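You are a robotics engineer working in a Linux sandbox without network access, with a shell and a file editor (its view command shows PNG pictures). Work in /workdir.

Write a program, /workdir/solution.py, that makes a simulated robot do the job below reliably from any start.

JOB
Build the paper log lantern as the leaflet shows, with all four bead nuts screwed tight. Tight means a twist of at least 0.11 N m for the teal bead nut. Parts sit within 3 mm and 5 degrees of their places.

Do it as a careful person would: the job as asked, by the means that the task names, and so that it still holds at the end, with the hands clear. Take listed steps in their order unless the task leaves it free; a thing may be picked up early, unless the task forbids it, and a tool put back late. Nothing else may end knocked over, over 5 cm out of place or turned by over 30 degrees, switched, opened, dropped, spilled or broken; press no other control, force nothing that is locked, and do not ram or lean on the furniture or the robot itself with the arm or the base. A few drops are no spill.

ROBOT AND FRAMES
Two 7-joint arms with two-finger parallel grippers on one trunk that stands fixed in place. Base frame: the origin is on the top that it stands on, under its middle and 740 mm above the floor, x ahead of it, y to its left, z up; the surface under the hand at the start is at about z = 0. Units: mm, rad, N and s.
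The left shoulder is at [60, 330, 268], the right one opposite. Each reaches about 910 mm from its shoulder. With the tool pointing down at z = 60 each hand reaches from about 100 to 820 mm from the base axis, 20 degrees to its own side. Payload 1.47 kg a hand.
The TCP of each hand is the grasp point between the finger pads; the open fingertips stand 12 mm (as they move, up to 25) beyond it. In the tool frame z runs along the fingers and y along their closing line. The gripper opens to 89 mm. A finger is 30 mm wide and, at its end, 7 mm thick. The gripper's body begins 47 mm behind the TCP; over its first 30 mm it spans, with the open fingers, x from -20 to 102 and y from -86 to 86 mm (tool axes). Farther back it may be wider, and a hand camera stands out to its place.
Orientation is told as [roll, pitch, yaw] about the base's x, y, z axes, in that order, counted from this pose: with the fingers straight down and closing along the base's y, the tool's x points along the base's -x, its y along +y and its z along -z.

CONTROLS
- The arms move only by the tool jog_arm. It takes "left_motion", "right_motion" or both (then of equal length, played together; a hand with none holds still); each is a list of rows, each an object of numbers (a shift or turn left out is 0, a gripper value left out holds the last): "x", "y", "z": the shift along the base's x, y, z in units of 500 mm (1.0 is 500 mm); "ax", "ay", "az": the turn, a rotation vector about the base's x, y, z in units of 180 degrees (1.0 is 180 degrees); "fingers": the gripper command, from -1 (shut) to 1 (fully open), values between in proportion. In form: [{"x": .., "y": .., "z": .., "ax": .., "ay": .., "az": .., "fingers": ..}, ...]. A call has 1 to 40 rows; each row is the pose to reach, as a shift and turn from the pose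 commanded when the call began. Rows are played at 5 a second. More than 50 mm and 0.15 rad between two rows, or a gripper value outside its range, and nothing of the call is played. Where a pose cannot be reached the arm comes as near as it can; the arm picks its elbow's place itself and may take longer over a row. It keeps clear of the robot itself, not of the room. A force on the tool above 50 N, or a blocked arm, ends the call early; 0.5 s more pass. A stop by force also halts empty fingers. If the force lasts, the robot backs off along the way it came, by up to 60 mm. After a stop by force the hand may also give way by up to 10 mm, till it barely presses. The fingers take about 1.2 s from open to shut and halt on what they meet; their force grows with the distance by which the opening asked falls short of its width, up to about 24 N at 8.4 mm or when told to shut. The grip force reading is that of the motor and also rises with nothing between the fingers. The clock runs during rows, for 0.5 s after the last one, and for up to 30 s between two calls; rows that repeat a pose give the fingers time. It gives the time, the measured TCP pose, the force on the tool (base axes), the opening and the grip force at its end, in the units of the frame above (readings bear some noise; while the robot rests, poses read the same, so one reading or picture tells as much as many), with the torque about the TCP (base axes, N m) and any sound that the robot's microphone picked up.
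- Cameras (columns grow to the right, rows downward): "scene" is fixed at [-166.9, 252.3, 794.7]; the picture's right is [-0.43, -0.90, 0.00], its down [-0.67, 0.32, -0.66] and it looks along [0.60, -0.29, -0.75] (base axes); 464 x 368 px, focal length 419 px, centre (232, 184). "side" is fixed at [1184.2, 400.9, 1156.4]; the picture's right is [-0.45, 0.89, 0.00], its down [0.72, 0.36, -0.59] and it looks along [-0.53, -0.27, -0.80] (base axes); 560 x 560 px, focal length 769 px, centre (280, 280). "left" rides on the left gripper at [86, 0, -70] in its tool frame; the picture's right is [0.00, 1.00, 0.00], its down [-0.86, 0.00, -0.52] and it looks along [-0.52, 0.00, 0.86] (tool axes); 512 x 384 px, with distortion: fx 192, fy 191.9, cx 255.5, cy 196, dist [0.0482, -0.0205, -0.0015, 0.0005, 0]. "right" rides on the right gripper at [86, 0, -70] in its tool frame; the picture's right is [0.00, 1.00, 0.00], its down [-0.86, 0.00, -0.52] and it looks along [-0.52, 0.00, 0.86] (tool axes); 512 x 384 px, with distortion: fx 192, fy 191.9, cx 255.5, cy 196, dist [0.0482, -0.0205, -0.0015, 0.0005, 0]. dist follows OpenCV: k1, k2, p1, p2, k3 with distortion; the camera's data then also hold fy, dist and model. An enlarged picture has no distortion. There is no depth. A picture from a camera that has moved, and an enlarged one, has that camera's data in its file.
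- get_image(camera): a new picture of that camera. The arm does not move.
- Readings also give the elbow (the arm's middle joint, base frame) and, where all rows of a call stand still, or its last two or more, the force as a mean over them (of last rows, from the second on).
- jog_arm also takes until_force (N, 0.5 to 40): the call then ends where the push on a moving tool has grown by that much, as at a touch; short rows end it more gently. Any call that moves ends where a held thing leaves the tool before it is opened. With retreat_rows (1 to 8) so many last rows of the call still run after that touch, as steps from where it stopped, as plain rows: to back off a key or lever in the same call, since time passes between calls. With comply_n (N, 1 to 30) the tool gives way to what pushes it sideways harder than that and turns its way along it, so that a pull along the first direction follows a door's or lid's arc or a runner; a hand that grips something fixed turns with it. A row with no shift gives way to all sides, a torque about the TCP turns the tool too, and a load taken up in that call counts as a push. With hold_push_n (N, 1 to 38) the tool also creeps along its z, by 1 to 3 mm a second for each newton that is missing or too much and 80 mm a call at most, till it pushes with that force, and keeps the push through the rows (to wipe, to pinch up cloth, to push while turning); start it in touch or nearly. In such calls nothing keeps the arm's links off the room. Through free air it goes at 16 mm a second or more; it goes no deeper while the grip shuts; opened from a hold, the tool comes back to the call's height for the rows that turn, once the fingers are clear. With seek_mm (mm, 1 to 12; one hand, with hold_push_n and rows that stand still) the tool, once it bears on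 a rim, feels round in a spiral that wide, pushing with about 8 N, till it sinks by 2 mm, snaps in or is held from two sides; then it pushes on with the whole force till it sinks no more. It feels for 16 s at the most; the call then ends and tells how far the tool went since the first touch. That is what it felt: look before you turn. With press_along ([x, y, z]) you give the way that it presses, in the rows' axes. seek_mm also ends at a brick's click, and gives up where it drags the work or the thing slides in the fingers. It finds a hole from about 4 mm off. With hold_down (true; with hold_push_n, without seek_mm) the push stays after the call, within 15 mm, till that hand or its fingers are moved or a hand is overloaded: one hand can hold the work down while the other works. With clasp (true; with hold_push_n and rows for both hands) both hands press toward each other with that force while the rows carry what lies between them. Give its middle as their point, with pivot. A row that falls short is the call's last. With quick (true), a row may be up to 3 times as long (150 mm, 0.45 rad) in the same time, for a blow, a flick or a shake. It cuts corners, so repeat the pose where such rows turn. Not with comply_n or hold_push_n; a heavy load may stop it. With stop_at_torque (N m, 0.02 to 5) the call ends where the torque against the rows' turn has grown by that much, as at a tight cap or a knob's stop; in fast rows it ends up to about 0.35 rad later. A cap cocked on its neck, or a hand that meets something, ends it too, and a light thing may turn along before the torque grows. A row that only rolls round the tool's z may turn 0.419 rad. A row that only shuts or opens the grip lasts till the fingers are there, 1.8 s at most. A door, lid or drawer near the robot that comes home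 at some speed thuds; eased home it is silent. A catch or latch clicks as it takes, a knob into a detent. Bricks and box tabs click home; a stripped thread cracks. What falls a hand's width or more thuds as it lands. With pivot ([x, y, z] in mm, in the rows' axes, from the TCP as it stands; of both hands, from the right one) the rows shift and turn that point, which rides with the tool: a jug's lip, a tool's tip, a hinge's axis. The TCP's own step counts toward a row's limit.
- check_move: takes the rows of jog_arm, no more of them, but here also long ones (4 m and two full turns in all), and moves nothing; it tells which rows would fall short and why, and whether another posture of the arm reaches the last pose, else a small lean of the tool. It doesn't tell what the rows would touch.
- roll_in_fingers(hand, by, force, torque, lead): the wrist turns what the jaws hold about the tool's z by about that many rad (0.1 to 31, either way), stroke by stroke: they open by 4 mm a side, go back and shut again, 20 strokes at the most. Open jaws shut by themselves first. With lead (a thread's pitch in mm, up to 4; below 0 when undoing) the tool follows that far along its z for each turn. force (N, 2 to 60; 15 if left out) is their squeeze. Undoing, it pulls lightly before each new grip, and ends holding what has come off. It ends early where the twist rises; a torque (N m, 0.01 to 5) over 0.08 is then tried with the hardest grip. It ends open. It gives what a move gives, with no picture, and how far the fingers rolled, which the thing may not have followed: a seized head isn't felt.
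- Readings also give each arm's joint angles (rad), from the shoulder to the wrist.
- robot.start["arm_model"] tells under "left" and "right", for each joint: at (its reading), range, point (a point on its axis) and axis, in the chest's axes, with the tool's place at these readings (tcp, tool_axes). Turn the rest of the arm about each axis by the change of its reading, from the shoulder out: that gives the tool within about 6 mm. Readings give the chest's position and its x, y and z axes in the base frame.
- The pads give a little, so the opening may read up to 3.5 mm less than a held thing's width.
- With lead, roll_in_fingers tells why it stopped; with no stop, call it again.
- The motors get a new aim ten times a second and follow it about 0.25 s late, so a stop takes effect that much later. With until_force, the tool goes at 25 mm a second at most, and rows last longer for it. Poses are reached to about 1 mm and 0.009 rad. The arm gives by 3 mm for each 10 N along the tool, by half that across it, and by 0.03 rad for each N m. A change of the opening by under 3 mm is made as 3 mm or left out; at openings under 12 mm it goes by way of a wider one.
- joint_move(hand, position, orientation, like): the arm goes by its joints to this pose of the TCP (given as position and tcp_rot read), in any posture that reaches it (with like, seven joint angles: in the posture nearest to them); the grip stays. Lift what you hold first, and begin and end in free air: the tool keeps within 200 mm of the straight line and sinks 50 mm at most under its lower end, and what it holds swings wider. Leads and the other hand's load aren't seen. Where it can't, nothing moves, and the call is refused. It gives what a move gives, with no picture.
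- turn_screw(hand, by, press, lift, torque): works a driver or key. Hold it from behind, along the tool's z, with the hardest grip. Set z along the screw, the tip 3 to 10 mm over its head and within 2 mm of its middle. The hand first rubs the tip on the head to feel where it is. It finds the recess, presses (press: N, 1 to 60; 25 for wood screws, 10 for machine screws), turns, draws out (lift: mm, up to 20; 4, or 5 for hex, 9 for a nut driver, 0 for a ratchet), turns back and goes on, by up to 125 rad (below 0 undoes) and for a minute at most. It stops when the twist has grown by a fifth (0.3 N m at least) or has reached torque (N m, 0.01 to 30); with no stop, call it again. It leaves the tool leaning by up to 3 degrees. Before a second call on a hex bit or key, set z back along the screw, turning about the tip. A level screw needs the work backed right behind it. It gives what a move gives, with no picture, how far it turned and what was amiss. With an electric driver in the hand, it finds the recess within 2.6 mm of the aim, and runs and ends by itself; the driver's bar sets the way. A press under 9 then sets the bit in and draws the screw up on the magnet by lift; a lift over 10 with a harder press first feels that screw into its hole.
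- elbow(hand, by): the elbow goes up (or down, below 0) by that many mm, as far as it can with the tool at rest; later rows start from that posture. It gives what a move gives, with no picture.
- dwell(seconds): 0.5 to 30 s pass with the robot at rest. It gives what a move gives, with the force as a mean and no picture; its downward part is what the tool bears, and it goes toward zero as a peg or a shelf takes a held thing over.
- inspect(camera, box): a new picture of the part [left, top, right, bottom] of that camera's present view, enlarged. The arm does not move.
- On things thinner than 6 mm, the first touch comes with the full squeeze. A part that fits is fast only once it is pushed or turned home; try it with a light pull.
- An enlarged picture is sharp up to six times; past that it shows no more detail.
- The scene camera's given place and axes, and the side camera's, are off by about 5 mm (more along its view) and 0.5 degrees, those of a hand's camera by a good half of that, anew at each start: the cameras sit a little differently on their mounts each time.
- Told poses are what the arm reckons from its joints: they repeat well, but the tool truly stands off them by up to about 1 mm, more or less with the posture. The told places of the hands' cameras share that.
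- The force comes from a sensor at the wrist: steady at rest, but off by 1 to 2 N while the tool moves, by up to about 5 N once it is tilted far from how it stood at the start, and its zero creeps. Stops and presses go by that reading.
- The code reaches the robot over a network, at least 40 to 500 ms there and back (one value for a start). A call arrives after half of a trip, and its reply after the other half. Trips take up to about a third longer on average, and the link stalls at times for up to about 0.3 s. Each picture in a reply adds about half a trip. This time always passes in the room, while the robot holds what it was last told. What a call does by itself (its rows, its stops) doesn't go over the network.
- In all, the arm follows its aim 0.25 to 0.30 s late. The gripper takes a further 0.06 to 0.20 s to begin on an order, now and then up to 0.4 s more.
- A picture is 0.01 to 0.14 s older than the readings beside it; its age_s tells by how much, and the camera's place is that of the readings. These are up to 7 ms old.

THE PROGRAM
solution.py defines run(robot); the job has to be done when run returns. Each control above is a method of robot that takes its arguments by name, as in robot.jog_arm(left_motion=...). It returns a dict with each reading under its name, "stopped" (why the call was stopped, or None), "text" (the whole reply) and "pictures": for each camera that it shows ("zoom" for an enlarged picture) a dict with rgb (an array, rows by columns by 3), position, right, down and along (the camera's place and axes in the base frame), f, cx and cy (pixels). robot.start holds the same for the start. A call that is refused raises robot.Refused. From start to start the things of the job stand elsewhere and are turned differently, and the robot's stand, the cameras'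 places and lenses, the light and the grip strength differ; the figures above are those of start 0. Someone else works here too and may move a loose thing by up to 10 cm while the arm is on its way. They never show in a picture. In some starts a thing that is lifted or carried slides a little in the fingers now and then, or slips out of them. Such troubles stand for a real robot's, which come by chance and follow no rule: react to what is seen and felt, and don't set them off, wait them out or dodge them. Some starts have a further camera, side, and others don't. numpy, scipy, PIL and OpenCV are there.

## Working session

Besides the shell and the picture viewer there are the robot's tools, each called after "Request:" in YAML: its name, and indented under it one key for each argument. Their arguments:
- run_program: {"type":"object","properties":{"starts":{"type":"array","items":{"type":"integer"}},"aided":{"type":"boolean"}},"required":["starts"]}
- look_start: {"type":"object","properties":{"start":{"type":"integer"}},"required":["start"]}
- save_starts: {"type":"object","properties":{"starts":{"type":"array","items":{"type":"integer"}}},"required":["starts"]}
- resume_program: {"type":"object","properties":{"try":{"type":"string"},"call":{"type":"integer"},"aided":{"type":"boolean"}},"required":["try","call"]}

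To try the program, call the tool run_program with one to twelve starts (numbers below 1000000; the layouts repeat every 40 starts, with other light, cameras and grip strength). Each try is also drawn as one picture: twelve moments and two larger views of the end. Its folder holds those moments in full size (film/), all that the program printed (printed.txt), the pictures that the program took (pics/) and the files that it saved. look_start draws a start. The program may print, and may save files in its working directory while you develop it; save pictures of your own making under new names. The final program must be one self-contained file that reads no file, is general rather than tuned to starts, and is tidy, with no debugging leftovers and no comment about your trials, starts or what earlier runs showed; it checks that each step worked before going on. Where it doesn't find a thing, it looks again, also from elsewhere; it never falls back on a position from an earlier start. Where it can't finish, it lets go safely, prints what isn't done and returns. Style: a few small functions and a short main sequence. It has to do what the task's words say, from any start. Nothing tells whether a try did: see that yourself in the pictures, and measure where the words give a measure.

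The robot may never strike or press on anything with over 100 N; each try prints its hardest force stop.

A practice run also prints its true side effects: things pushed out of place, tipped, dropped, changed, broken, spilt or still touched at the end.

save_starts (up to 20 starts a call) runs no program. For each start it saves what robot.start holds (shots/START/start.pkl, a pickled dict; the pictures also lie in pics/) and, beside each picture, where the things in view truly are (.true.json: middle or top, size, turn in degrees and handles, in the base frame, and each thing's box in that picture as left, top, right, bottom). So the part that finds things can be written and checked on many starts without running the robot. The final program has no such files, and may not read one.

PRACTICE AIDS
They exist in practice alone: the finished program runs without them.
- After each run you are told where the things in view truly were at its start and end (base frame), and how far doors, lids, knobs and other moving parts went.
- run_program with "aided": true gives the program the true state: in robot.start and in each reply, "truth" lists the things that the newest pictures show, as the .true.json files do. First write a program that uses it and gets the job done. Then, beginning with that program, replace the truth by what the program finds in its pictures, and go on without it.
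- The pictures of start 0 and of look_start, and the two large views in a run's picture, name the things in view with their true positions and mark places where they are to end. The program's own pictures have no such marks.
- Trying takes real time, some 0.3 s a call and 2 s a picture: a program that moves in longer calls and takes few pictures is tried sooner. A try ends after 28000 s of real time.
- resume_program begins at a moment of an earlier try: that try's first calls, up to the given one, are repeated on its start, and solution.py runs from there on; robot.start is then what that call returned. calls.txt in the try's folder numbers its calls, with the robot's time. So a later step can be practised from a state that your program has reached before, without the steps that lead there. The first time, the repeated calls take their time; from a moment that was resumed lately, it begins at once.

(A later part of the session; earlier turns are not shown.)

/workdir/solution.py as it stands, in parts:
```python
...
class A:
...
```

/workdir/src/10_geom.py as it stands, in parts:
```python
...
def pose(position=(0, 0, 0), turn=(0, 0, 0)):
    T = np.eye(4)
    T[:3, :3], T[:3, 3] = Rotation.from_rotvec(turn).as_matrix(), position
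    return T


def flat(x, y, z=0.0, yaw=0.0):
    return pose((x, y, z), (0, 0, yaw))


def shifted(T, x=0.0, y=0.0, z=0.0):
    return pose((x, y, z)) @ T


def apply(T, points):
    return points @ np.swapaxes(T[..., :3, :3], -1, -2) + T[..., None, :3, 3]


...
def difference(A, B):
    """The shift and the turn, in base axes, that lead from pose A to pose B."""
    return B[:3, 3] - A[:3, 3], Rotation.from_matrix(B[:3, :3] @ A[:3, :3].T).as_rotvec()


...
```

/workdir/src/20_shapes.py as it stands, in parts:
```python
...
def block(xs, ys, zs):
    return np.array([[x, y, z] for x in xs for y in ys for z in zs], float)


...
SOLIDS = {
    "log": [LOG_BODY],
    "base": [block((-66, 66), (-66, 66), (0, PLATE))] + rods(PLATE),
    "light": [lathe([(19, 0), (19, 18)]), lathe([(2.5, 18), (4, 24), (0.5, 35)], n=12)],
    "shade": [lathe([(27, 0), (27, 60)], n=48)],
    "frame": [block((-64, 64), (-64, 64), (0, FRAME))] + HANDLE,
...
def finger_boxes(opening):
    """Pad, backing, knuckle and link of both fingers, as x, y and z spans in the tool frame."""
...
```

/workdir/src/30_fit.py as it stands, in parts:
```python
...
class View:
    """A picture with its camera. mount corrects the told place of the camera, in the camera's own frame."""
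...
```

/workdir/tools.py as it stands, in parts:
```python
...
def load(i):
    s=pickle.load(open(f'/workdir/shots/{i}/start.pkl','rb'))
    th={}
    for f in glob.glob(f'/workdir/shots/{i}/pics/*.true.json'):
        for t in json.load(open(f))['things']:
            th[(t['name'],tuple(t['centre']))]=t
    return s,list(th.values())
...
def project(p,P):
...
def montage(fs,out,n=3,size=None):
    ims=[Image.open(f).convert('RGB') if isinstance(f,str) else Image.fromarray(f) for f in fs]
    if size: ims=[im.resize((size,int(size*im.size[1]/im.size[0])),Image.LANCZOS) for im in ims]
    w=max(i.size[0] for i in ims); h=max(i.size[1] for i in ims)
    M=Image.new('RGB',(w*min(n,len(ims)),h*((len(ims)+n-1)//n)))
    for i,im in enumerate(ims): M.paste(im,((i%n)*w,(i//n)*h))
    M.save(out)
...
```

View /workdir/pics/m.png

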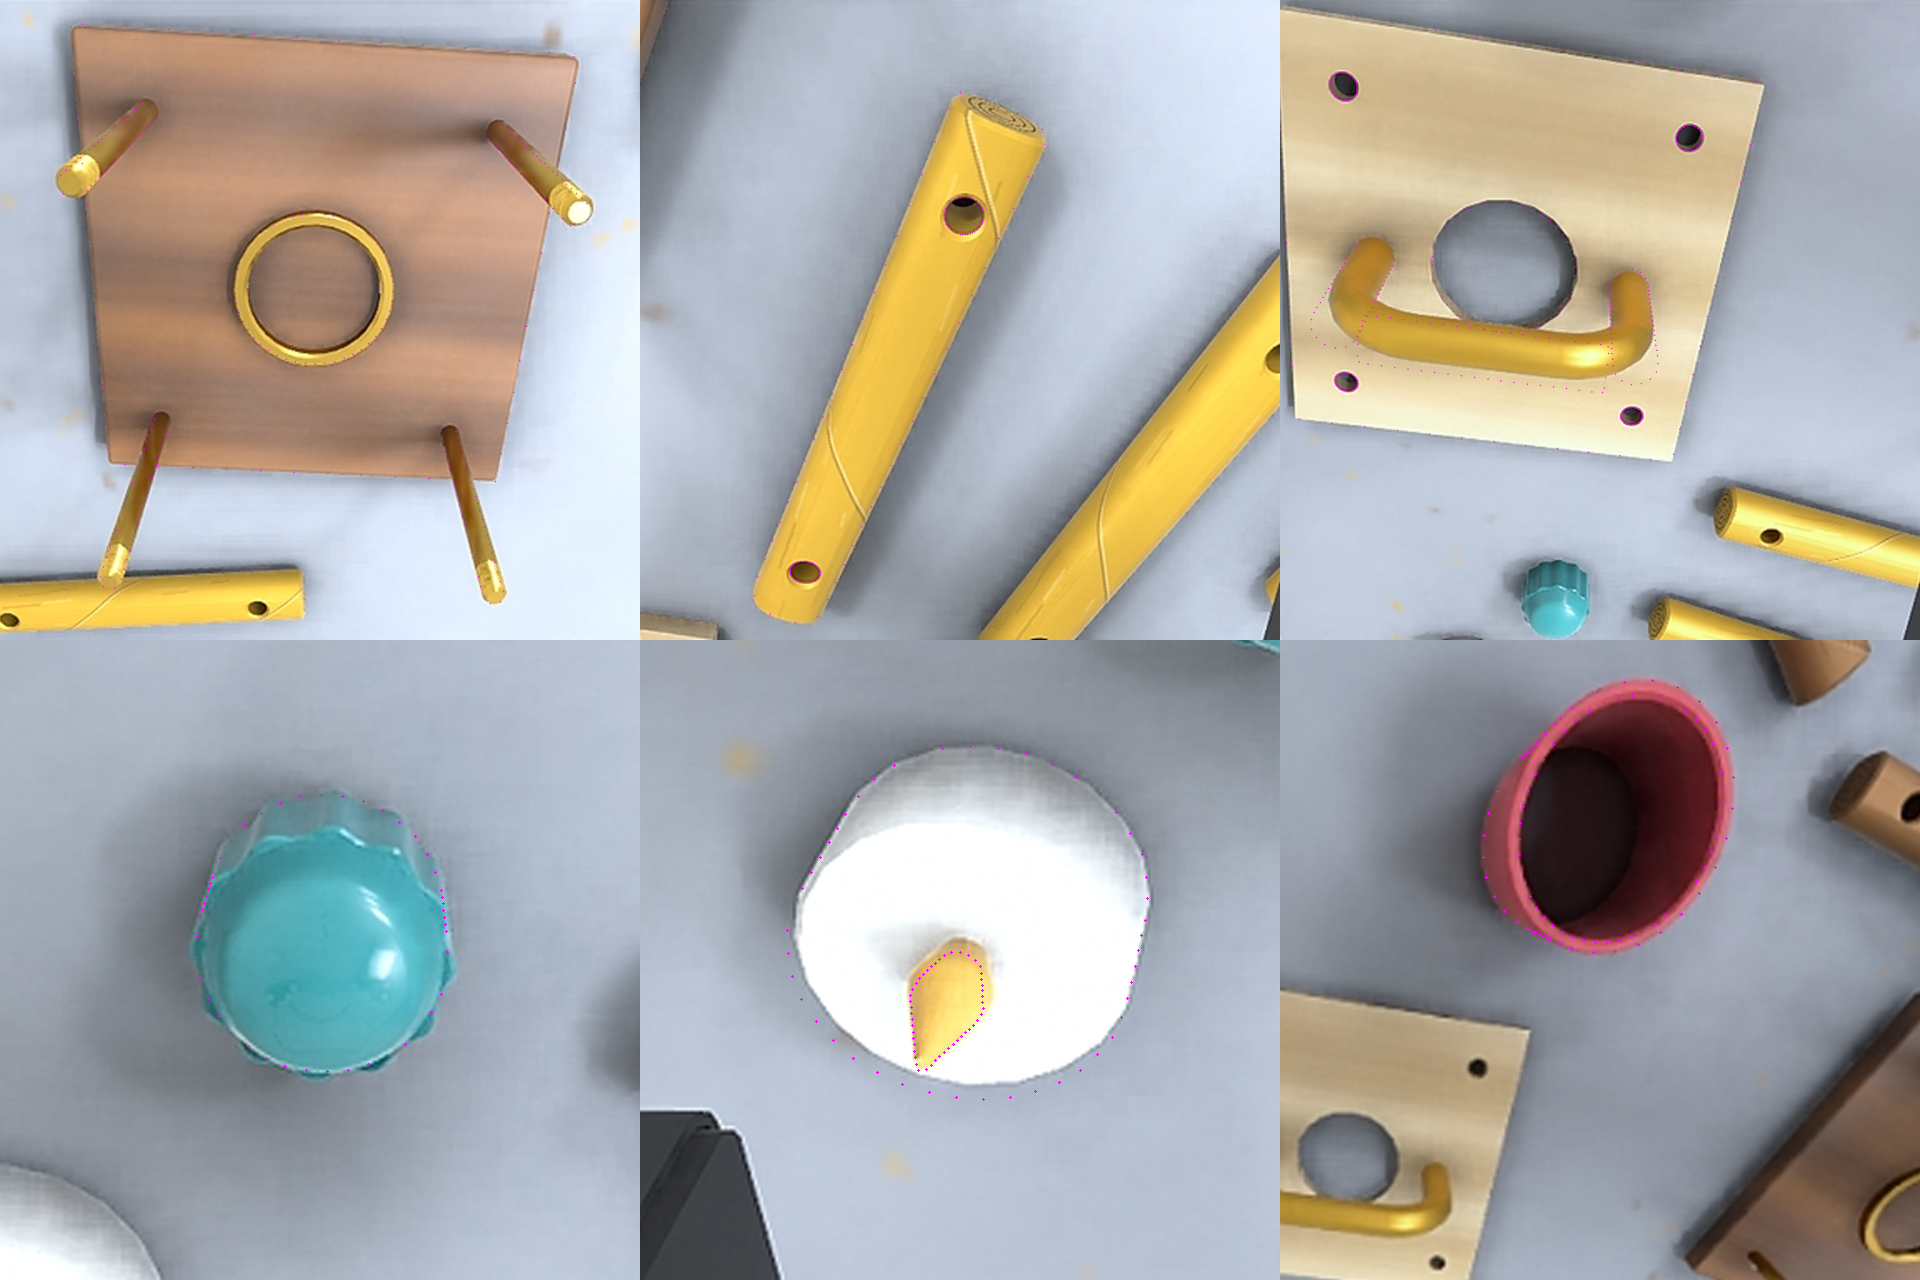

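```bash
cd /workdir; cat > src/40_chain.py <<'E'


# ---------------------------------------------------------------- the arm's kinematics

class Chain:
    """Forward and inverse kinematics of one arm, for many postures at a time."""

    def __init__(self, model, chest):
        self.limits = np.array(model["range"])
        self.points, self.axes = np.array(model["point"]) + chest, np.array(model["axis"])
        self.axes /= np.linalg.norm(self.axes, axis=1, keepdims=True)
        tool = np.eye(4)
        tool[:3] = np.c_[Rotation.from_matrix(np.transpose(model["tool_axes"])).as_matrix(), model["tcp"] + chest]
        upright = self.links(-np.array([model["at"]]))[0]
        self.points = apply(upright, self.points[:, None])[:, 0]
        self.axes = np.einsum("jab,jb->ja", upright[:, :3, :3], self.axes)
        self.home = upright[6] @ tool
        self.shoulder = self.points[0]
        self.signs = np.sign(self.axes.sum(1))

    def links(self, q):
        """How each link is displaced from the upright arm: N x 7 poses."""
        turns = Rotation.from_rotvec((q[..., None] * self.axes).reshape(-1, 3)).as_matrix().reshape(-1, 7, 3, 3)
        T = np.tile(np.eye(4), (len(q), 7, 1, 1))
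        T[..., :3, :3], T[..., :3, 3] = turns, self.points - (turns @ self.points[..., None])[..., 0]
        for j in range(1, 7):
            T[:, j] = T[:, j - 1] @ T[:, j]
        return T

    def tool(self, q):
        return self.links(q)[:, 6] @ self.home

    def solve(self, goals, q, rounds=25):
        """The postures nearest to q that reach the goals, and which of them do."""
        for _ in range(rounds):
            links = self.links(q)
            tool = links[:, 6] @ self.home
            turn = Rotation.from_matrix(goals[:, :3, :3] @ tool[:, :3, :3].transpose(0, 2, 1)).as_rotvec()
            error = np.c_[(goals[:, :3, 3] - tool[:, :3, 3]) / 300, turn]
            axes = np.einsum("njab,jb->nja", links[..., :3, :3], self.axes)
            arms = (tool[:, None, :3, 3] - apply(links, self.points[:, None])[:, :, 0]) / 300
            J = np.concatenate([np.cross(axes, arms), axes], 2)
            step = (J @ np.linalg.solve(J.transpose(0, 2, 1) @ J + 2e-3 * np.eye(6), error[..., None]))[..., 0]
            q = q + step / np.maximum(1, np.abs(step).max(1, keepdims=True) / 0.4)
        return q, np.linalg.norm(error, axis=1) < 2e-3

    def postures(self, goals, swing):
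        """Elbow-up postures for the goals, with the elbow swung sideways by swing, and which of them exist."""
        wrist = goals[:, :3, 3] - 247 * goals[:, :3, 2] - self.shoulder
        heading, reach = np.arctan2(wrist[:, 1], wrist[:, 0]), np.hypot(wrist[:, 0], wrist[:, 1]) - 76
        span = np.clip(np.hypot(reach, wrist[:, 2]), 140, 635)
        upper = np.arctan2(reach, wrist[:, 2]) - np.arccos((span ** 2 - 34600) / (595 * span)) - 0.18
        bend = 3.54 - np.arccos((211900 - span ** 2) / 209100)
        lean = np.arctan2(goals[:, 0, 2] * np.cos(heading) + goals[:, 1, 2] * np.sin(heading), -goals[:, 2, 2])
        spin = np.arctan2(goals[:, 1, 0], goals[:, 0, 0]) - heading
        q = np.stack([heading + swing, upper, -swing + 0 * upper, bend, 0 * upper,
                      np.pi - upper - bend - lean, -spin], 1) * self.signs
        q, found = self.solve(goals, q)
        q[:, ::2] = (q[:, ::2] + np.pi) % (2 * np.pi) - np.pi
        return q, found & (self.room(q) > 0.08)

    def room(self, q):
        """How far the joints are from their ends, the stretched elbow counting as one."""
        return np.minimum(np.minimum(q - self.limits[:, 0], self.limits[:, 1] - q).min(1), q[:, 3] - 0.6)
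E
python3 - <<'E'
from tools import *; from dbg import *; import time
g=src(); globals().update(g); np.set_printoptions(precision=2,suppress=True)
s,_=load(0)
for n in ('left','right'):
    c=Chain(s['arm_model'][n],np.array(s['chest position']))
    print(c.tool(np.array([s[n+'_joint angles']]))[0])
    G=np.array([flat(436,95,100,y)@DOWN for y in np.arange(-3,3.1,1)]+[flat(260,330*(1 if n=='left' else -1),20,3)@DOWN,flat(760,200,20,3)@DOWN])
    t=time.time();q,ok=c.postures(G,0.);print(q,ok,time.time()-t); print(c.solve(G,q,0+1)[0]-q)
    q0,ok=c.postures(G,0.6);print(q0,ok)
ims=[]
for i,cam in ((37,'side'),(8,'side'),(1,'scene'),(1,'side'),(38,'side'),(9,'side')):
    s,_=load(i); v=View(s['pictures'][cam]); im=v.rgb.copy()
    for n in ('left','right'):
        c=Chain(s['arm_model'][n],np.array(s['chest position'])); L=c.links(np.array([s[n+'_joint angles']]))[0]
        pts=[apply(L[j],c.points[j][None])[0] for j in range(7)]
        uv=v.project(np.array(pts)).astype(np.int32); cv2.polylines(im,[uv],False,(255,0,0),1)
        for j in (1,3,5):
            a=apply(L[j],c.points[j]+np.array([[0,0,0],[0,50,0],[0,100.,0]])); u=v.project(a).astype(int)
            cv2.line(im,tuple(u[0]),tuple(u[2]),(0,160,0),1); cv2.circle(im,tuple(u[1]),2,(0,160,0),-1)
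            a=apply(L[j],c.points[j]-np.array([[0,0,0],[0,50,0],[0,100.,0]])); u=v.project(a).astype(int)
            cv2.line(im,tuple(u[0]),tuple(u[2]),(0,0,255),1); cv2.circle(im,tuple(u[1]),2,(0,0,255),-1)
    ims.append(im)
montage(ims,'pics/m.png',3)
E
```

```text
[[ -1.     0.     0.   371.3 ]
 [  0.     1.    -0.   123.59]
 [ -0.    -0.    -1.   302.39]
 [  0.     0.     0.     1.  ]]
[[ 0.56  0.11  0.    2.32 -0.    0.72  0.7 ]
 [ 0.56  0.11  0.    2.32 -0.    0.72  1.7 ]
 [ 0.56  0.11 -0.    2.32 -0.    0.72  2.7 ]
 [ 0.56  0.11 -0.    2.32 -0.    0.72 -2.58]
 [ 0.56  0.11  0.    2.32 -0.    0.72 -1.58]
 [ 0.56  0.11  0.    2.32 -0.    0.72 -0.58]
 [ 0.56  0.11  0.    2.32 -0.    0.72  0.42]
 [ 0.   -0.43  0.    3.19  0.    0.38 -0.14]
 [ 0.18  1.18 -0.    0.8  -0.    1.16  0.04]] [ True  True  True  True  True  True  True False  True] 0.005187273025512695
[[ 0. -0.  0.  0.  0. -0.  0.]
 [-0.  0. -0.  0.  0. -0. -0.]
 [-0.  0. -0. -0.  0.  0. -0.]
 [ 0.  0.  0. -0.  0.  0. -0.]
 [-0.  0. -0.  0.  0. -0. -0.]
 [ 0.  0.  0.  0. -0.  0.  0.]
 [ 0. -0.  0.  0.  0.  0. -0.]
 [-0.  0. -0. -0. -0. -0. -0.]
 [-0.  0.  0. -0.  0.  0.  0.]]
[[-0.02  0.13  0.58  2.31 -0.11  0.72  0.78]
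 [-0.02  0.13  0.58  2.31 -0.11  0.72  1.78]
 [-0.02  0.13  0.58  2.31 -0.11  0.72  2.78]
 [-0.02  0.13  0.58  2.31 -0.11  0.72 -2.5 ]
 [-0.02  0.13  0.58  2.32 -0.11  0.72 -1.5 ]
 [-0.02  0.13  0.58  2.32 -0.11  0.72 -0.5 ]
 [-0.02  0.13  0.58  2.31 -0.11  0.72  0.5 ]
 [-0.17 -0.44  0.32  3.18  0.35  0.4  -0.34]
 [ 0.04  1.2   0.34  0.79 -0.34  1.19  0.16]] [ True  True  True  True  True  True  True False  True]
[[  -1.      0.      0.    341.36]
 [   0.      1.      0.   -191.52]
 [  -0.      0.     -1.    364.66]
 [   0.      0.      0.      1.  ]]
[[ 0.85  0.47  0.    1.8  -0.    0.88  0.7 ]
 [ 0.85  0.47  0.    1.8  -0.    0.88 -0.3 ]
 [ 0.85  0.47  0.    1.8  -0.    0.88 -1.3 ]
 [ 0.85  0.47  0.    1.8  -0.    0.88 -2.3 ]
 [ 0.85  0.47  0.    1.8  -0.    0.88  2.99]
 [ 0.85  0.47  0.    1.8  -0.    0.88  1.99]
 [ 0.85  0.47  0.    1.8  -0.    0.88  0.99]
 [ 0.   -0.43 -0.    3.19 -0.    0.38  0.14]
 [ 0.65  1.41 -0.    0.41  0.    1.14  0.79]] [ True  True  True  True False  True  True False False] 0.0045697689056396484
[[ 0.    0.    0.    0.    0.    0.    0.  ]
 [-0.    0.   -0.   -0.   -0.    0.   -0.  ]
 [ 0.    0.    0.   -0.   -0.   -0.    0.  ]
 [-0.    0.   -0.   -0.    0.    0.   -0.  ]
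 [-0.    0.   -0.   -0.    0.    0.    0.  ]
 [ 0.   -0.    0.    0.    0.   -0.   -0.  ]
 [-0.   -0.   -0.    0.    0.    0.   -0.  ]
 [-0.    0.    0.    0.   -0.   -0.   -0.  ]
 [-0.    0.22 -0.   -0.4  -0.    0.15  0.  ]]
[[ 1.25  0.51 -0.47  1.79  0.29  0.9   0.52]
 [ 1.25  0.51 -0.47  1.79  0.29  0.9  -0.48]
 [ 1.25  0.51 -0.47  1.79  0.29  0.9  -1.48]
 [ 1.25  0.51 -0.47  1.79  0.29  0.9  -2.48]
 [ 1.25  0.51 -0.47  1.79  0.29  0.9   2.8 ]
 [ 1.25  0.51 -0.47  1.79  0.29  0.9   1.8 ]
 [ 1.25  0.51 -0.47  1.79  0.29  0.9   0.8 ]
 [ 0.17 -0.44 -0.32  3.18 -0.35  0.4   0.34]
 [ 0.65  1.41 -0.    0.41  0.    1.14  0.79]] [ True  True  True  True  True  True  True False False]
```

View /workdir/pics/m.png

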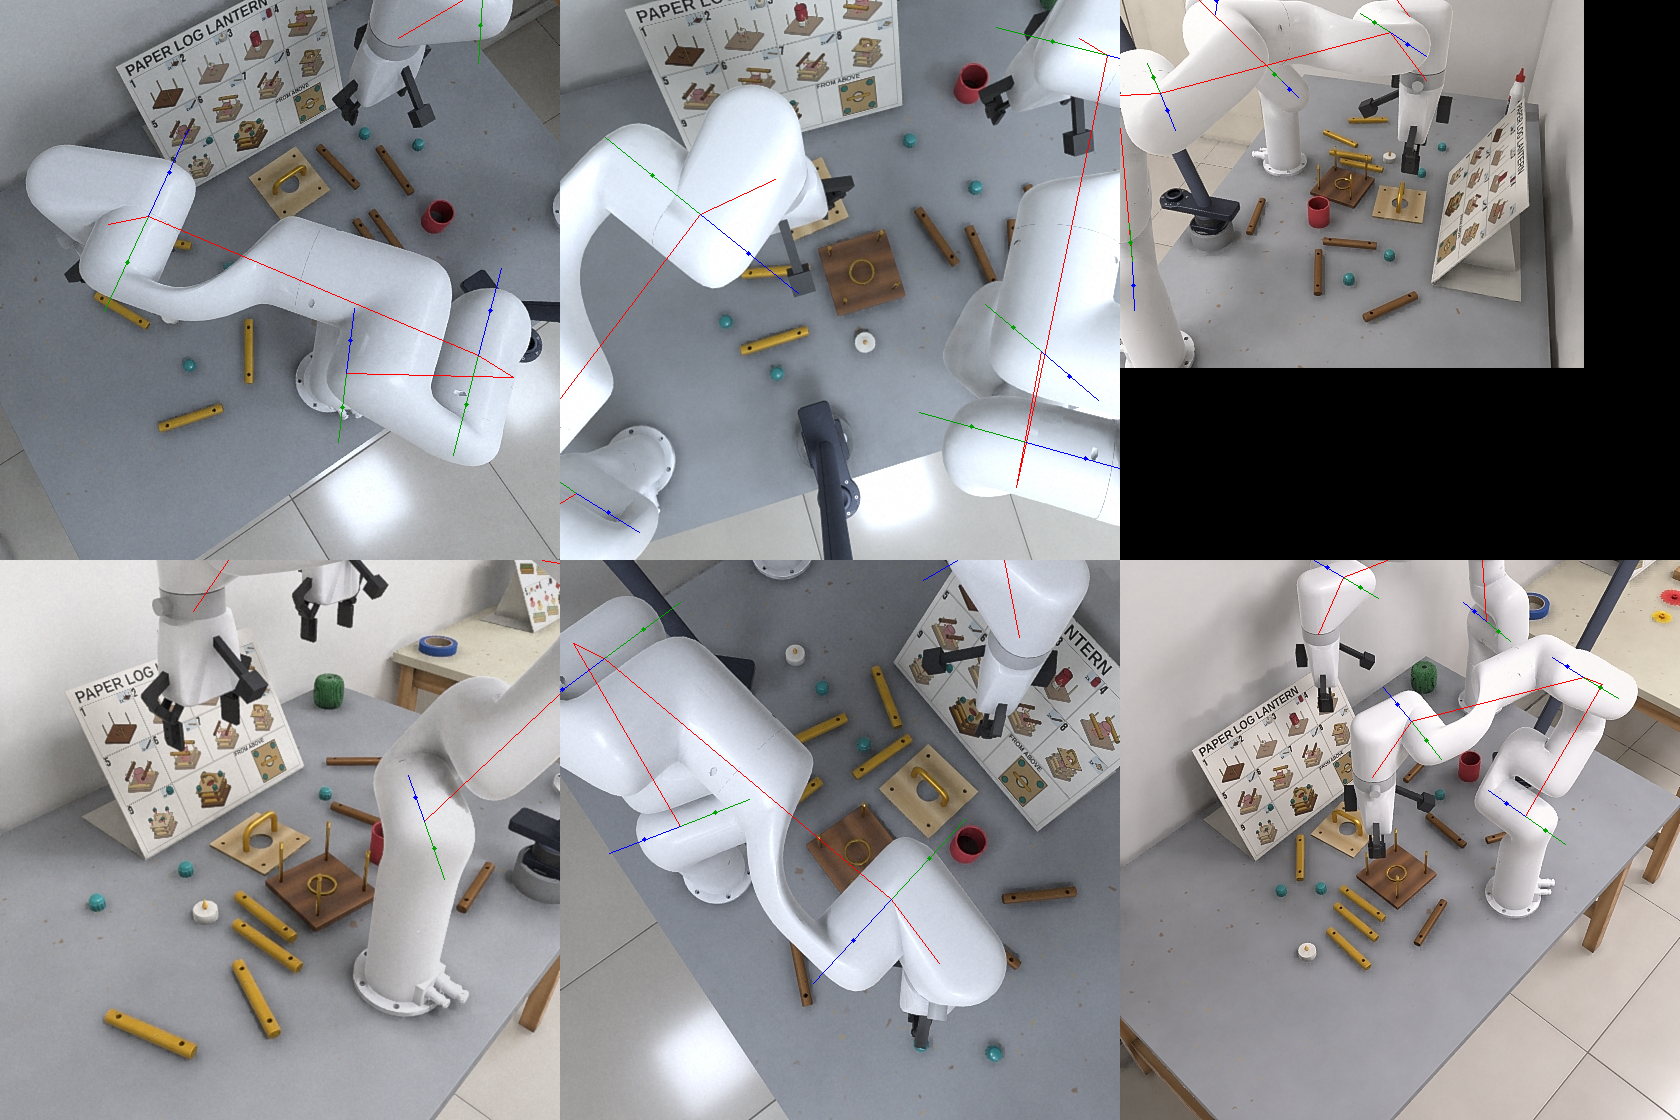

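```bash
cd /workdir; cat > src/50_arm.py <<'E'


# ---------------------------------------------------------------- driving an arm

class Trouble(Exception):
    """A step went otherwise than planned."""


class Arm:
    def __init__(self, robot, name, readings):
        self.robot, self.name, self.readings = robot, name, readings
        self.chain = Chain(readings["arm_model"][name], np.array(readings["chest position"]))
        self.camera_in_tool = inv(self.tool) @ View(readings["pictures"][name]).told
        self.lens = View(readings["pictures"][name])
        self.mount = np.eye(4)
        self.calibrated = False

    def reading(self, key):
        return np.array(self.readings[self.name + "_" + key])

    @property
    def tool(self):
        turn = Rotation.from_euler("xyz", self.reading("tcp_rot")).as_rotvec()
        return pose(self.reading("position"), turn) @ DOWN

    @property
    def q(self):
        return self.reading("joint angles")

    @property
    def opening(self):
        return float(self.reading("grip_width"))

    def call(self, control, **arguments):
        reply = getattr(self.robot, control)(**arguments)
        self.readings.update(reply)
        TRACE(self, control, arguments, reply)
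        return reply

    def rows(self, goal, step, rest=0):
        shift, turn = difference(self.tool, goal)
        count = int(min(40 - rest, max(1, np.linalg.norm(shift) / step + 1, np.linalg.norm(turn) / 0.13 + 1)))
        whole = np.r_[shift / 500, turn / np.pi]
        return [dict(zip(("x", "y", "z", "ax", "ay", "az"), (whole * min(k / count, 1)).tolist()))
                for k in range(1, count + rest + 1)]

    def jog(self, goal, step=25.0, rest=0, **options):
        """Go straight to a pose, step mm a row. Tells whether the hand got there."""
        reply = self.call("jog_arm", **{self.name + "_motion": self.rows(goal, step, rest)}, **options)
        shift, turn = difference(self.tool, goal)
        return not reply["stopped"] and np.linalg.norm(shift) < 4 and np.linalg.norm(turn) < 0.04

    def settle(self, goal):
        """Go to a pose and take out what is left of the error."""
        for _ in range(4):
            shift, turn = difference(self.tool, goal)
            if np.linalg.norm(shift) < 0.25 and np.linalg.norm(turn) < 0.003:
                break
            if not self.jog(goal, 15.0, rest=1):
                raise Trouble("the hand can't get to its place")

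    def swing_to(self, q):
        """Go by the joints to a posture."""
        goal = self.chain.tool(q[None])[0]
        angles = Rotation.from_matrix((goal @ DOWN)[:3, :3]).as_euler("xyz")
        self.call("joint_move", hand=self.name, position=goal[:3, 3].tolist(), orientation=angles.tolist(),
                  like=q.tolist())

    def fingers(self, opening):
        command = float(np.clip(opening / 44.35 - 1, -1, 1))
        self.call("jog_arm", **{self.name + "_motion": [{"fingers": command}] * 2})

    def look(self, points=None):
        """A picture from the hand's camera, enlarged round the points if there are any."""
        if points is None:
            picture = self.robot.get_image(camera=self.name)["pictures"][self.name]
        else:
            uv = self.lens.project(points, self.tool @ self.camera_in_tool)
            low, high = np.clip(uv.min(0) - 14, 0, (420, 310)), np.minimum(uv.max(0) + 14, (511, 383))
            box = np.r_[low, np.maximum(high, low + 30)].round().tolist()
            picture = self.robot.inspect(camera=self.name, box=box)["pictures"]["zoom"]
        view = View(picture, self.mount)
        view.tool = view.told @ inv(self.camera_in_tool)
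        view.hiding = [apply(view.tool, block(*spans)) for spans in finger_boxes(self.opening) + [PALM]]
        return view
E
cat >> src/20_shapes.py <<'E'


PALM = ((-21, 30), (-52, 52), (-75, -47))
E
cat > trace.py <<'E'


def TRACE(arm, control, arguments, reply):
    n = arm.name
    rows = arguments.get(n + "_motion")
    what = f"{len(rows)} rows to {np.round([rows[-1].get(k, 0) * 500 for k in 'xyz'], 1)} f={rows[-1].get('fingers')}" if rows else ""
    opts = {k: v for k, v in arguments.items() if not k.endswith("_motion") and k not in ("hand", "like", "position", "orientation")}
    extra = {k: v for k, v in reply.items() if not k.startswith(("left_", "right_", "chest", "time_s", "stopped", "text", "pict", "truth", "left joints", "right joints"))}
    print(f"  [{reply.get('time_s')}] {n} {control} {what} {opts or ''} -> {reply.get('stopped') or ''} p={reply.get(n + '_position')} r={reply.get(n + '_tcp_rot')} F={reply.get(n + '_contact_force')} M={reply.get(n + '_moment')} w={reply.get(n + '_grip_width')}/{reply.get(n + '_finger_force')} q={reply.get(n + '_joint angles')} {extra or ''}")
E
cat src/[1-5]*.py trace.py > solution.py; cat >> solution.py <<'E'
import pickle
def run(robot):
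    rd=dict(robot.start); L=Arm(robot,'left',rd); R=Arm(robot,'right',rd)
    def go(A,T):
        q,ok=A.chain.postures(T[None],0.)
        if not ok[0]: print('no ik',T[:3,3]); return False
        try: A.swing_to(q[0])
        except robot.Refused as e: print('refused',e); return False
        return True
    go(R,flat(200,-450,420,-1)@DOWN)
    out=[]
    for kind,T,h,back in (('base',flat(436,95,0,np.radians(-93)),140,0),('frame',flat(510,-139,0,np.radians(-76)),125,0),('shade',flat(376,-111),110,0),('log',flat(330,27,0,np.radians(-89)),130,30),('nut',flat(376,204),60,0),('light',flat(690,-94),70,0)):
        az=np.arctan2(T[1,3]-330,T[0,3]-60)
        for d in ((-2.6,-1.2,0.2,1.5,2.6) if kind=='base' else (-2.3,0,2.0) if kind!='light' else (2.6,-2.6)):
            G=flat(T[0,3],T[1,3],h,az+np.pi+d)@DOWN
            if kind=='light': G=G@flat(25,0)
            if kind=='nut': G=flat(376,214,h,az+np.pi+d)@DOWN
            up=shifted(G,z=190-h)
            if kind=='light': up=shifted(up,x=-50,y=30)
            if not go(L,up): continue
            L.jog(G,rest=2)
            v=L.look(apply(T,np.vstack(SOLIDS[kind])))
            out.append((kind,T,v.__dict__))
            L.jog(up)
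    pickle.dump(out,open('views.pkl','wb'))
E
```

```text
(no output)
```

Request:
run_program:
  starts: [0]
  aided: true

```text
start 0: the program ran to its end; ended at 148 s after 77 calls; force stops 1, the hardest at 50 N; side effects: none; picture: runs/007_start0/film.png
truly, at the start (base frame, mm): lantern base middle [436.0, 95.0, 48.0], turned -93.0 degrees; battery tea light middle [690.0, -94.0, 18.0], turned -56.0 degrees; red card shade middle [376.0, -111.0, 30.0], turned -133.0 degrees; gold paper log middle [564.0, 28.0, 8.0], turned -86.0 degrees; gold paper log middle [629.0, 29.0, 8.0], turned -91.0 degrees; brown paper log middle [330.0, 27.0, 8.0], turned -89.0 degrees; brown paper log middle [262.0, 27.0, 8.0], turned -63.0 degrees; gold paper log middle [686.0, 80.0, 8.0], turned -92.0 degrees; gold paper log middle [800.0, 130.0, 8.0], turned 32.0 degrees; brown paper log middle [286.0, -117.0, 8.0], turned -117.0 degrees; brown paper log middle [142.0, -10.0, 8.0], turned 153.0 degrees; lantern top frame middle [510.0, -139.0, 30.0], turned -76.0 degrees; teal bead nut middle [631.0, -76.0, 11.0], turned -13.0 degrees; teal bead nut middle [638.0, 140.0, 11.0], turned 149.0 degrees; teal bead nut middle [376.0, 204.0, 11.0], turned 128.0 degrees; teal bead nut middle [98.0, -123.0, 11.0], turned 178.0 degrees
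truly, at the end (base frame, mm): lantern base middle [436.0, 95.0, 48.0], turned -93.0 degrees; battery tea light middle [690.0, -94.0, 18.0], turned -56.0 degrees; red card shade middle [376.0, -111.0, 30.0], turned -133.0 degrees; gold paper log middle [564.0, 28.0, 8.0], turned -86.0 degrees; gold paper log middle [629.0, 29.0, 8.0], turned -91.0 degrees; brown paper log middle [330.0, 27.0, 8.0], turned -89.0 degrees; brown paper log middle [262.0, 27.0, 8.0], turned -63.0 degrees; gold paper log middle [686.0, 80.0, 8.0], turned -92.0 degrees; gold paper log middle [800.0, 130.0, 8.0], turned 32.0 degrees; brown paper log middle [286.0, -117.0, 8.0], turned -117.0 degrees; brown paper log middle [142.0, -10.0, 8.0], turned 153.0 degrees; lantern top frame middle [510.0, -139.0, 30.0], turned -76.0 degrees; teal bead nut middle [631.0, -76.0, 11.0], turned -13.0 degrees; teal bead nut middle [638.0, 140.0, 11.0], turned 149.0 degrees; teal bead nut middle [376.0, 204.0, 11.0], turned 128.0 degrees; teal bead nut middle [98.0, -123.0, 11.0], turned 178.0 degrees
.1] left joint_move   ->  p=[376.0, 214.2, 190.2] r=[-0.002, 0.004, -1.524] F=[0.4, -0.2, 0.2] M=[0.03, 0.05, -0.01] w=88.7/0.0 q=[0.319, -0.41, 0.031, 2.553, 0.012, 1.0, 1.96] {'stops so far': '1, the hardest at 50 N'}
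  [128.5] left jog_arm 8 rows to [   0.    -0.2 -130.2] f=None  ->  p=[376.0, 214.3, 60.1] r=[0.003, 0.0, -1.517] F=[0.5, -0.4, 0.4] M=[0.05, 0.07, -0.01] w=88.7/0.0 q=[0.3, -0.103, 0.054, 2.723, 0.009, 0.52, 1.972] {'stops so far': '1, the hardest at 50 N'}
  [130.9] left jog_arm 6 rows to [  0.   -0.3 129.9] f=None  ->  p=[376.1, 213.2, 189.9] r=[-0.002, -0.005, -1.524] F=[0.5, -0.6, 0.2] M=[0.09, 0.08, -0.02] w=88.7/0.0 q=[0.34, -0.412, 0.01, 2.557, 0.012, 0.997, 1.96] {'stops so far': '1, the hardest at 50 N'}
  [133.8] left joint_move   ->  p=[629.4, -42.0, 189.4] r=[0.0, 0.002, -1.138] F=[0.3, -0.3, 0.2] M=[0.04, 0.05, -0.01] w=88.7/0.0 q=[0.581, 0.84, -0.005, 0.92, 0.003, 1.382, 2.581] {'stops so far': '1, the hardest at 50 N'}
  [135.6] left jog_arm 8 rows to [  50.   -29.3 -119.4] f=None  ->  p=[665.0, -61.6, 104.0] r=[0.004, -0.004, -1.129] F=[0.6, -0.3, 0.4] M=[0.04, 0.09, -0.01] w=88.7/0.1 q=[0.576, 1.265, -0.01, 0.401, 0.009, 1.47, 2.585] {'left hand out of reach, approached as far as the arm can': 'row 5 (row 5: the arm is stretched; short by 16.0 mm and 0.0 rad)', 'stops so far': '1, the hardest at 50 N'}
  [137.6] left jog_arm 4 rows to [-35.6  20.3  86. ] f=None  ->  p=[628.2, -40.9, 188.7] r=[0.0, 0.0, -1.138] F=[0.3, -0.1, -0.4] M=[0.02, 0.05, -0.01] w=88.7/0.1 q=[0.574, 0.829, 0.009, 0.941, -0.007, 1.372, 2.585] {'stops so far': '1, the hardest at 50 N'}
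  [144.4] left joint_move   ->  p=[615.5, -62.5, 189.8] r=[0.0, -0.001, -0.047] F=[0.5, -0.3, 0.3] M=[0.04, 0.07, -0.01] w=88.7/0.1 q=[0.606, 0.84, 0.021, 0.92, -0.016, 1.382, -2.567] {'stops so far': '1, the hardest at 50 N'}
  [146.3] left jog_arm 8 rows to [  49.5  -30.2 -119.8] f=None  ->  p=[648.2, -83.0, 106.2] r=[0.002, 0.002, -0.056] F=[0.5, -0.3, 0.3] M=[0.04, 0.07, -0.01] w=88.7/0.0 q=[0.607, 1.25, 0.023, 0.422, -0.023, 1.471, -2.581] {'left hand out of reach, approached as far as the arm can': 'row 5 (row 5: the arm is stretched; short by 18.0 mm and 0.0 rad)', 'stops so far': '1, the hardest at 50 N'}
  [148.2] left jog_arm 4 rows to [-33.2  20.3  83.8] f=None  ->  p=[615.2, -63.2, 190.1] r=[0.002, -0.002, -0.047] F=[0.3, -0.3, 0.1] M=[0.04, 0.06, -0.01] w=88.7/0.0 q=[0.604, 0.84, 0.026, 0.92, -0.021, 1.382, -2.564] {'stops so far': '1, the hardest at 50 N'}
```

```bash
cd /workdir; grep -n "" runs/007_start0/printed.txt | cut -c1-230 | sed -n 1,50p | awk '{print}' | grep -v "joint_move   ->  p" | cut -c1-260 | head -36;  grep -m1 -B2 -A1 "stops so far" runs/007_start0/printed.txt; python3 - <<'E'
from tools import *
V=pickle.load(open('runs/007_start0/views.pkl','rb'))
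print([k for k,_,_ in V])
montage([v['rgb'] for _,_,v in V],'pics/m.png',5,400)
E
```

```text
1:  [2.2] right joint_move   -> stopped (right hand): the force on the tool passed its limit at 50 N (the readings are from after the stop); the commanded pose is now the measured one p=[211.4, -443.4, 418.4] r=[-0.005, -0.009, -0
3:  [5.4] left jog_arm 4 rows to [  0.5   0.2 -49.9] f=None  ->  p=[436.9, 95.5, 140.0] r=[0.0, 0.002, -0.012] F=[0.0, 0.0, 0.4] M=[0.0, 0.0, 0.0] w=88.7/0.2 q=[0.529, 0.033, 0.028, 2.272, 0.0, 0.838, -2.597] {'stops so far': '1, 
4:  [7.2] left jog_arm 3 rows to [-0.9 -0.5 50. ] f=None  ->  p=[435.6, 95.2, 190.3] r=[-0.002, -0.002, -0.021] F=[0.1, -0.1, 0.1] M=[0.0, 0.02, 0.0] w=88.7/0.1 q=[0.525, -0.047, 0.033, 2.208, 0.002, 0.977, -2.606] {'stops so far'
6:  [11.4] left jog_arm 4 rows to [  0.3  -0.2 -49.9] f=None  ->  p=[436.2, 94.6, 140.1] r=[0.0, -0.002, 1.379] F=[0.3, -0.1, 0.2] M=[0.02, 0.04, 0.0] w=88.7/0.1 q=[0.482, 0.033, 0.079, 2.274, -0.007, 0.836, -1.197] {'stops so far
7:  [13.0] left jog_arm 2 rows to [-0.2  0.4 49.9] f=None  ->  p=[435.7, 95.3, 190.0] r=[0.0, 0.007, 1.389] F=[0.2, 0.0, 0.0] M=[0.0, 0.03, 0.0] w=88.7/0.0 q=[0.476, -0.045, 0.079, 2.208, 0.012, 0.977, -1.204] {'stops so far': '1,
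9:  [17.4] left jog_arm 5 rows to [  0.3   0.1 -50.4] f=None  ->  p=[435.9, 95.6, 139.7] r=[0.005, 0.003, 2.782] F=[0.4, 0.2, 0.0] M=[-0.03, 0.06, 0.0] w=88.7/0.1 q=[0.433, 0.028, 0.122, 2.281, 0.002, 0.829, 0.195] {'stops so far'
10:  [19.2] left jog_arm 3 rows to [ 0.1 -0.6 50.3] f=None  ->  p=[436.3, 94.7, 189.9] r=[-0.004, 0.0, 2.782] F=[0.2, 0.2, 0.0] M=[-0.03, 0.03, 0.0] w=88.7/0.1 q=[0.433, -0.042, 0.127, 2.203, 0.003, 0.981, 0.199] {'stops so far': 
12:  [23.4] left jog_arm 4 rows to [ -0.3   0.1 -49.8] f=None  ->  p=[435.4, 95.2, 140.1] r=[0.003, -0.002, -2.199] F=[0.3, 0.1, 0.2] M=[-0.01, 0.05, 0.0] w=88.7/0.1 q=[0.396, 0.028, 0.162, 2.281, -0.003, 0.831, 1.503] {'stops so 
13:  [25.0] left jog_arm 2 rows to [ 0.6 -0.2 49.9] f=None  ->  p=[435.8, 95.0, 190.0] r=[-0.002, 0.007, -2.208] F=[0.2, -0.1, -0.1] M=[0.02, 0.03, 0.0] w=88.7/0.0 q=[0.394, -0.044, 0.164, 2.204, 0.0, 0.981, 1.492] {'stops so far'
15:  [29.1] left jog_arm 5 rows to [  0.    0.1 -50.1] f=None  ->  p=[436.1, 95.4, 139.9] r=[0.0, 0.0, -1.1] F=[0.4, 0.2, -0.1] M=[-0.02, 0.06, 0.0] w=88.7/0.1 q=[0.363, 0.031, 0.195, 2.276, -0.009, 0.836, 2.606] {'stops so far': 
16:  [30.9] left jog_arm 3 rows to [-0.1 -0.4 50.1] f=None  ->  p=[435.3, 94.6, 190.3] r=[0.002, 0.0, -1.1] F=[0.1, 0.0, 0.0] M=[0.01, 0.01, -0.01] w=88.7/0.0 q=[0.361, -0.047, 0.197, 2.206, 0.01, 0.981, 2.594] {'stops so far': '1
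18:  [39.1] left jog_arm 5 rows to [  0.1   0.1 -65.2] f=None  ->  p=[509.7, -138.4, 124.3] r=[-0.002, 0.002, 0.037] F=[0.3, 0.2, 0.1] M=[-0.03, 0.04, 0.0] w=88.7/0.1 q=[0.763, 0.719, 0.061, 1.314, -0.044, 1.11, -2.276] {'stops so
19:  [41.0] left jog_arm 3 rows to [ 0.3 -0.6 65.7] f=None  ->  p=[510.0, -139.3, 190.2] r=[0.005, -0.003, 0.037] F=[0.0, 0.0, 0.0] M=[0.0, 0.0, 0.0] w=88.7/0.1 q=[0.763, 0.677, 0.073, 1.192, -0.054, 1.276, -2.271] {'stops so far'
21:  [46.4] left jog_arm 5 rows to [  0.1   0.2 -65.2] f=None  ->  p=[510.0, -138.9, 124.3] r=[0.002, 0.002, 2.33] F=[0.1, 0.0, 0.0] M=[0.01, 0.01, 0.0] w=88.7/0.1 q=[0.796, 0.717, 0.014, 1.314, -0.007, 1.108, -0.002] {'stops so f
22:  [48.2] left jog_arm 3 rows to [ 0.  -0.1 65.7] f=None  ->  p=[510.0, -139.0, 190.6] r=[-0.005, 0.002, 2.33] F=[0.1, -0.1, 0.1] M=[0.01, 0.02, 0.0] w=88.7/0.1 q=[0.798, 0.672, 0.017, 1.201, -0.017, 1.269, 0.003] {'stops so far
24:  [53.3] left jog_arm 5 rows to [  0.    0.3 -65.2] f=None  ->  p=[509.4, -138.6, 124.5] r=[-0.002, 0.002, -1.948] F=[0.3, -0.2, 0.2] M=[0.02, 0.04, 0.0] w=88.7/0.1 q=[0.829, 0.719, -0.033, 1.311, 0.024, 1.114, 1.986] {'stops s
25:  [55.3] left jog_arm 3 rows to [ 0.6 -0.4 65.5] f=None  ->  p=[510.6, -139.0, 190.3] r=[0.003, -0.002, -1.948] F=[0.1, 0.2, -0.1] M=[-0.02, 0.02, 0.0] w=88.7/0.1 q=[0.829, 0.674, -0.037, 1.199, 0.023, 1.267, 1.986] {'stops so 
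27:  [63.1] left jog_arm 6 rows to [ -0.2  -0.1 -80.2] f=None  ->  p=[375.7, -110.7, 109.6] r=[-0.002, 0.002, -0.106] F=[0.2, -0.1, -0.1] M=[0.02, 0.02, 0.0] w=88.7/0.0 q=[0.908, 0.375, 0.044, 1.909, -0.017, 0.857, -2.288] {'stops
28:  [65.2] left jog_arm 4 rows to [ 0.3 -0.3 80.4] f=None  ->  p=[376.1, -111.4, 191.0] r=[0.003, -0.003, -0.107] F=[0.2, -0.2, -0.2] M=[0.04, 0.02, -0.01] w=88.7/0.1 q=[0.895, 0.274, 0.061, 1.801, -0.024, 1.068, -2.281] {'stops 
30:  [70.7] left jog_arm 6 rows to [  0.2   0.4 -80.2] f=None  ->  p=[375.9, -110.7, 109.6] r=[-0.002, 0.0, 2.19] F=[0.4, -0.4, 0.1] M=[0.06, 0.06, -0.01] w=88.7/0.1 q=[0.934, 0.375, 0.017, 1.906, -0.01, 0.86, 0.005] {'stops so fa
31:  [72.7] left jog_arm 4 rows to [ 0.1 -0.3 80.4] f=None  ->  p=[375.7, -111.1, 190.4] r=[0.002, -0.002, 2.199] F=[0.1, -0.1, -0.1] M=[0.01, 0.02, -0.01] w=88.7/0.0 q=[0.923, 0.276, 0.028, 1.803, -0.005, 1.066, 0.01] {'stops so 
33:  [78.0] left jog_arm 6 rows to [  0.1  -0.2 -80. ] f=None  ->  p=[376.0, -110.7, 109.9] r=[0.0, 0.002, -2.094] F=[0.3, -0.2, 0.1] M=[0.04, 0.03, -0.01] w=88.7/0.0 q=[0.951, 0.375, -0.002, 1.906, 0.0, 0.862, 1.998] {'stops so f
34:  [80.0] left jog_arm 4 rows to [ 0.  -0.3 80.1] f=None  ->  p=[375.9, -111.5, 190.2] r=[0.002, 0.0, -2.086] F=[0.1, -0.2, 0.1] M=[0.03, 0.01, -0.01] w=88.7/0.1 q=[0.949, 0.274, 0.002, 1.805, -0.002, 1.063, 2.007] {'stops so fa
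36:  [87.7] left jog_arm 5 rows to [ -0.4  -0.3 -60.2] f=None  ->  p=[329.5, 27.0, 129.9] r=[0.005, -0.004, 0.003] F=[0.2, -0.1, 0.3] M=[0.01, 0.03, -0.01] w=88.7/0.0 q=[0.855, -0.068, -0.009, 2.423, -0.009, 0.787, -2.285] {'stops
37:  [89.5] left jog_arm 3 rows to [ 0.5  0.  60.1] f=None  ->  p=[329.9, 27.1, 190.4] r=[-0.004, 0.004, -0.005] F=[0.3, 0.0, 0.1] M=[0.01, 0.05, -0.01] w=88.7/0.2 q=[0.85, -0.168, -0.009, 2.335, 0.003, 0.974, -2.309] {'stops so f
39:  [94.9] left jog_arm 5 rows to [ -0.1   0.  -59.9] f=None  ->  p=[329.9, 27.3, 130.1] r=[0.0, 0.0, 2.299] F=[0.3, -0.2, 0.1] M=[0.02, 0.04, -0.01] w=88.7/0.0 q=[0.731, -0.068, 0.11, 2.423, 0.012, 0.787, -0.009] {'stops so far'
40:  [96.7] left jog_arm 3 rows to [ 0.1 -0.3 59.9] f=None  ->  p=[329.6, 26.9, 190.0] r=[0.0, 0.0, 2.299] F=[0.2, -0.1, -0.3] M=[0.02, 0.03, -0.01] w=88.7/0.1 q=[0.817, -0.168, 0.024, 2.337, 0.005, 0.972, -0.003] {'stops so far':
42:  [101.8] left jog_arm 5 rows to [  0.2   0.1 -60. ] f=None  ->  p=[330.3, 26.8, 130.0] r=[0.0, -0.002, -1.982] F=[0.4, -0.2, 0.2] M=[0.02, 0.05, -0.01] w=88.7/0.1 q=[0.796, -0.066, 0.045, 2.421, 0.005, 0.787, 1.997] {'stops so
43:  [103.6] left jog_arm 3 rows to [-0.3  0.2 60. ] f=None  ->  p=[330.3, 27.5, 190.2] r=[0.0, -0.002, -1.991] F=[0.3, 0.1, -0.1] M=[-0.01, 0.05, -0.01] w=88.7/0.1 q=[0.787, -0.168, 0.052, 2.337, 0.012, 0.972, 1.983] {'stops so f
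45:  [111.9] left jog_arm 8 rows to [   0.5    0.3 -130.5] f=None  ->  p=[376.1, 214.1, 59.1] r=[0.002, 0.002, 0.459] F=[0.5, -0.2, 0.3] M=[0.03, 0.07, -0.01] w=88.7/0.1 q=[0.405, -0.098, -0.056, 2.717, -0.009, 0.524, -2.327] {'st
46:  [114.3] left jog_arm 6 rows to [-1.000e-01 -1.000e-01  1.309e+02] f=None  ->  p=[376.4, 214.1, 191.1] r=[0.0, 0.0, 0.457] F=[0.5, -0.2, 0.4] M=[0.04, 0.08, -0.01] w=88.7/0.1 q=[0.363, -0.412, -0.012, 2.553, -0.005, 1.002, -2.
48:  [120.3] left jog_arm 8 rows to [   0.2    0.  -130. ] f=None  ->  p=[375.6, 213.9, 59.8] r=[0.002, 0.0, 2.761] F=[0.4, -0.2, 0.4] M=[0.03, 0.06, 0.0] w=88.7/0.0 q=[0.353, -0.103, 0.0, 2.723, 0.005, 0.522, -0.031] {'stops so f
49:  [122.8] left jog_arm 6 rows to [4.000e-01 1.000e-01 1.302e+02] f=None  ->  p=[376.3, 214.9, 190.6] r=[-0.007, 0.0, 2.763] F=[0.1, -0.2, 0.2] M=[0.04, 0.02, -0.01] w=88.7/0.0 q=[0.344, -0.414, 0.01, 2.555, -0.003, 0.998, -0.02
  [2.2] right joint_move   -> stopped (right hand): the force on the tool passed its limit at 50 N (the readings are from after the stop); the commanded pose is now the measured one p=[211.4, -443.4, 418.4] r=[-0.005, -0.009, -0.955] F=[0.0, 0.7, -0.3] M=[-0.1, -0.02, 0.0] w=88.7/0.0 q=[-0.62, -0.892, -0.005, 2.173, -0.012, 1.852, -2.812] {'stops so far': '1, the hardest at 50 N'}
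  [3.8] left joint_move   ->  p=[435.5, 94.8, 189.9] r=[0.0, 0.0, -0.021] F=[0.2, -0.1, 0.1] M=[0.01, 0.02, 0.0] w=88.7/0.1 q=[0.532, -0.045, 0.028, 2.206, 0.002, 0.981, -2.606] {'stops so far': '1, the hardest at 50 N'}
['base', 'base', 'base', 'base', 'base', 'frame', 'frame', 'frame', 'shade', 'shade', 'shade', 'log', 'log', 'log', 'nut', 'nut', 'nut', 'light', 'light']
```

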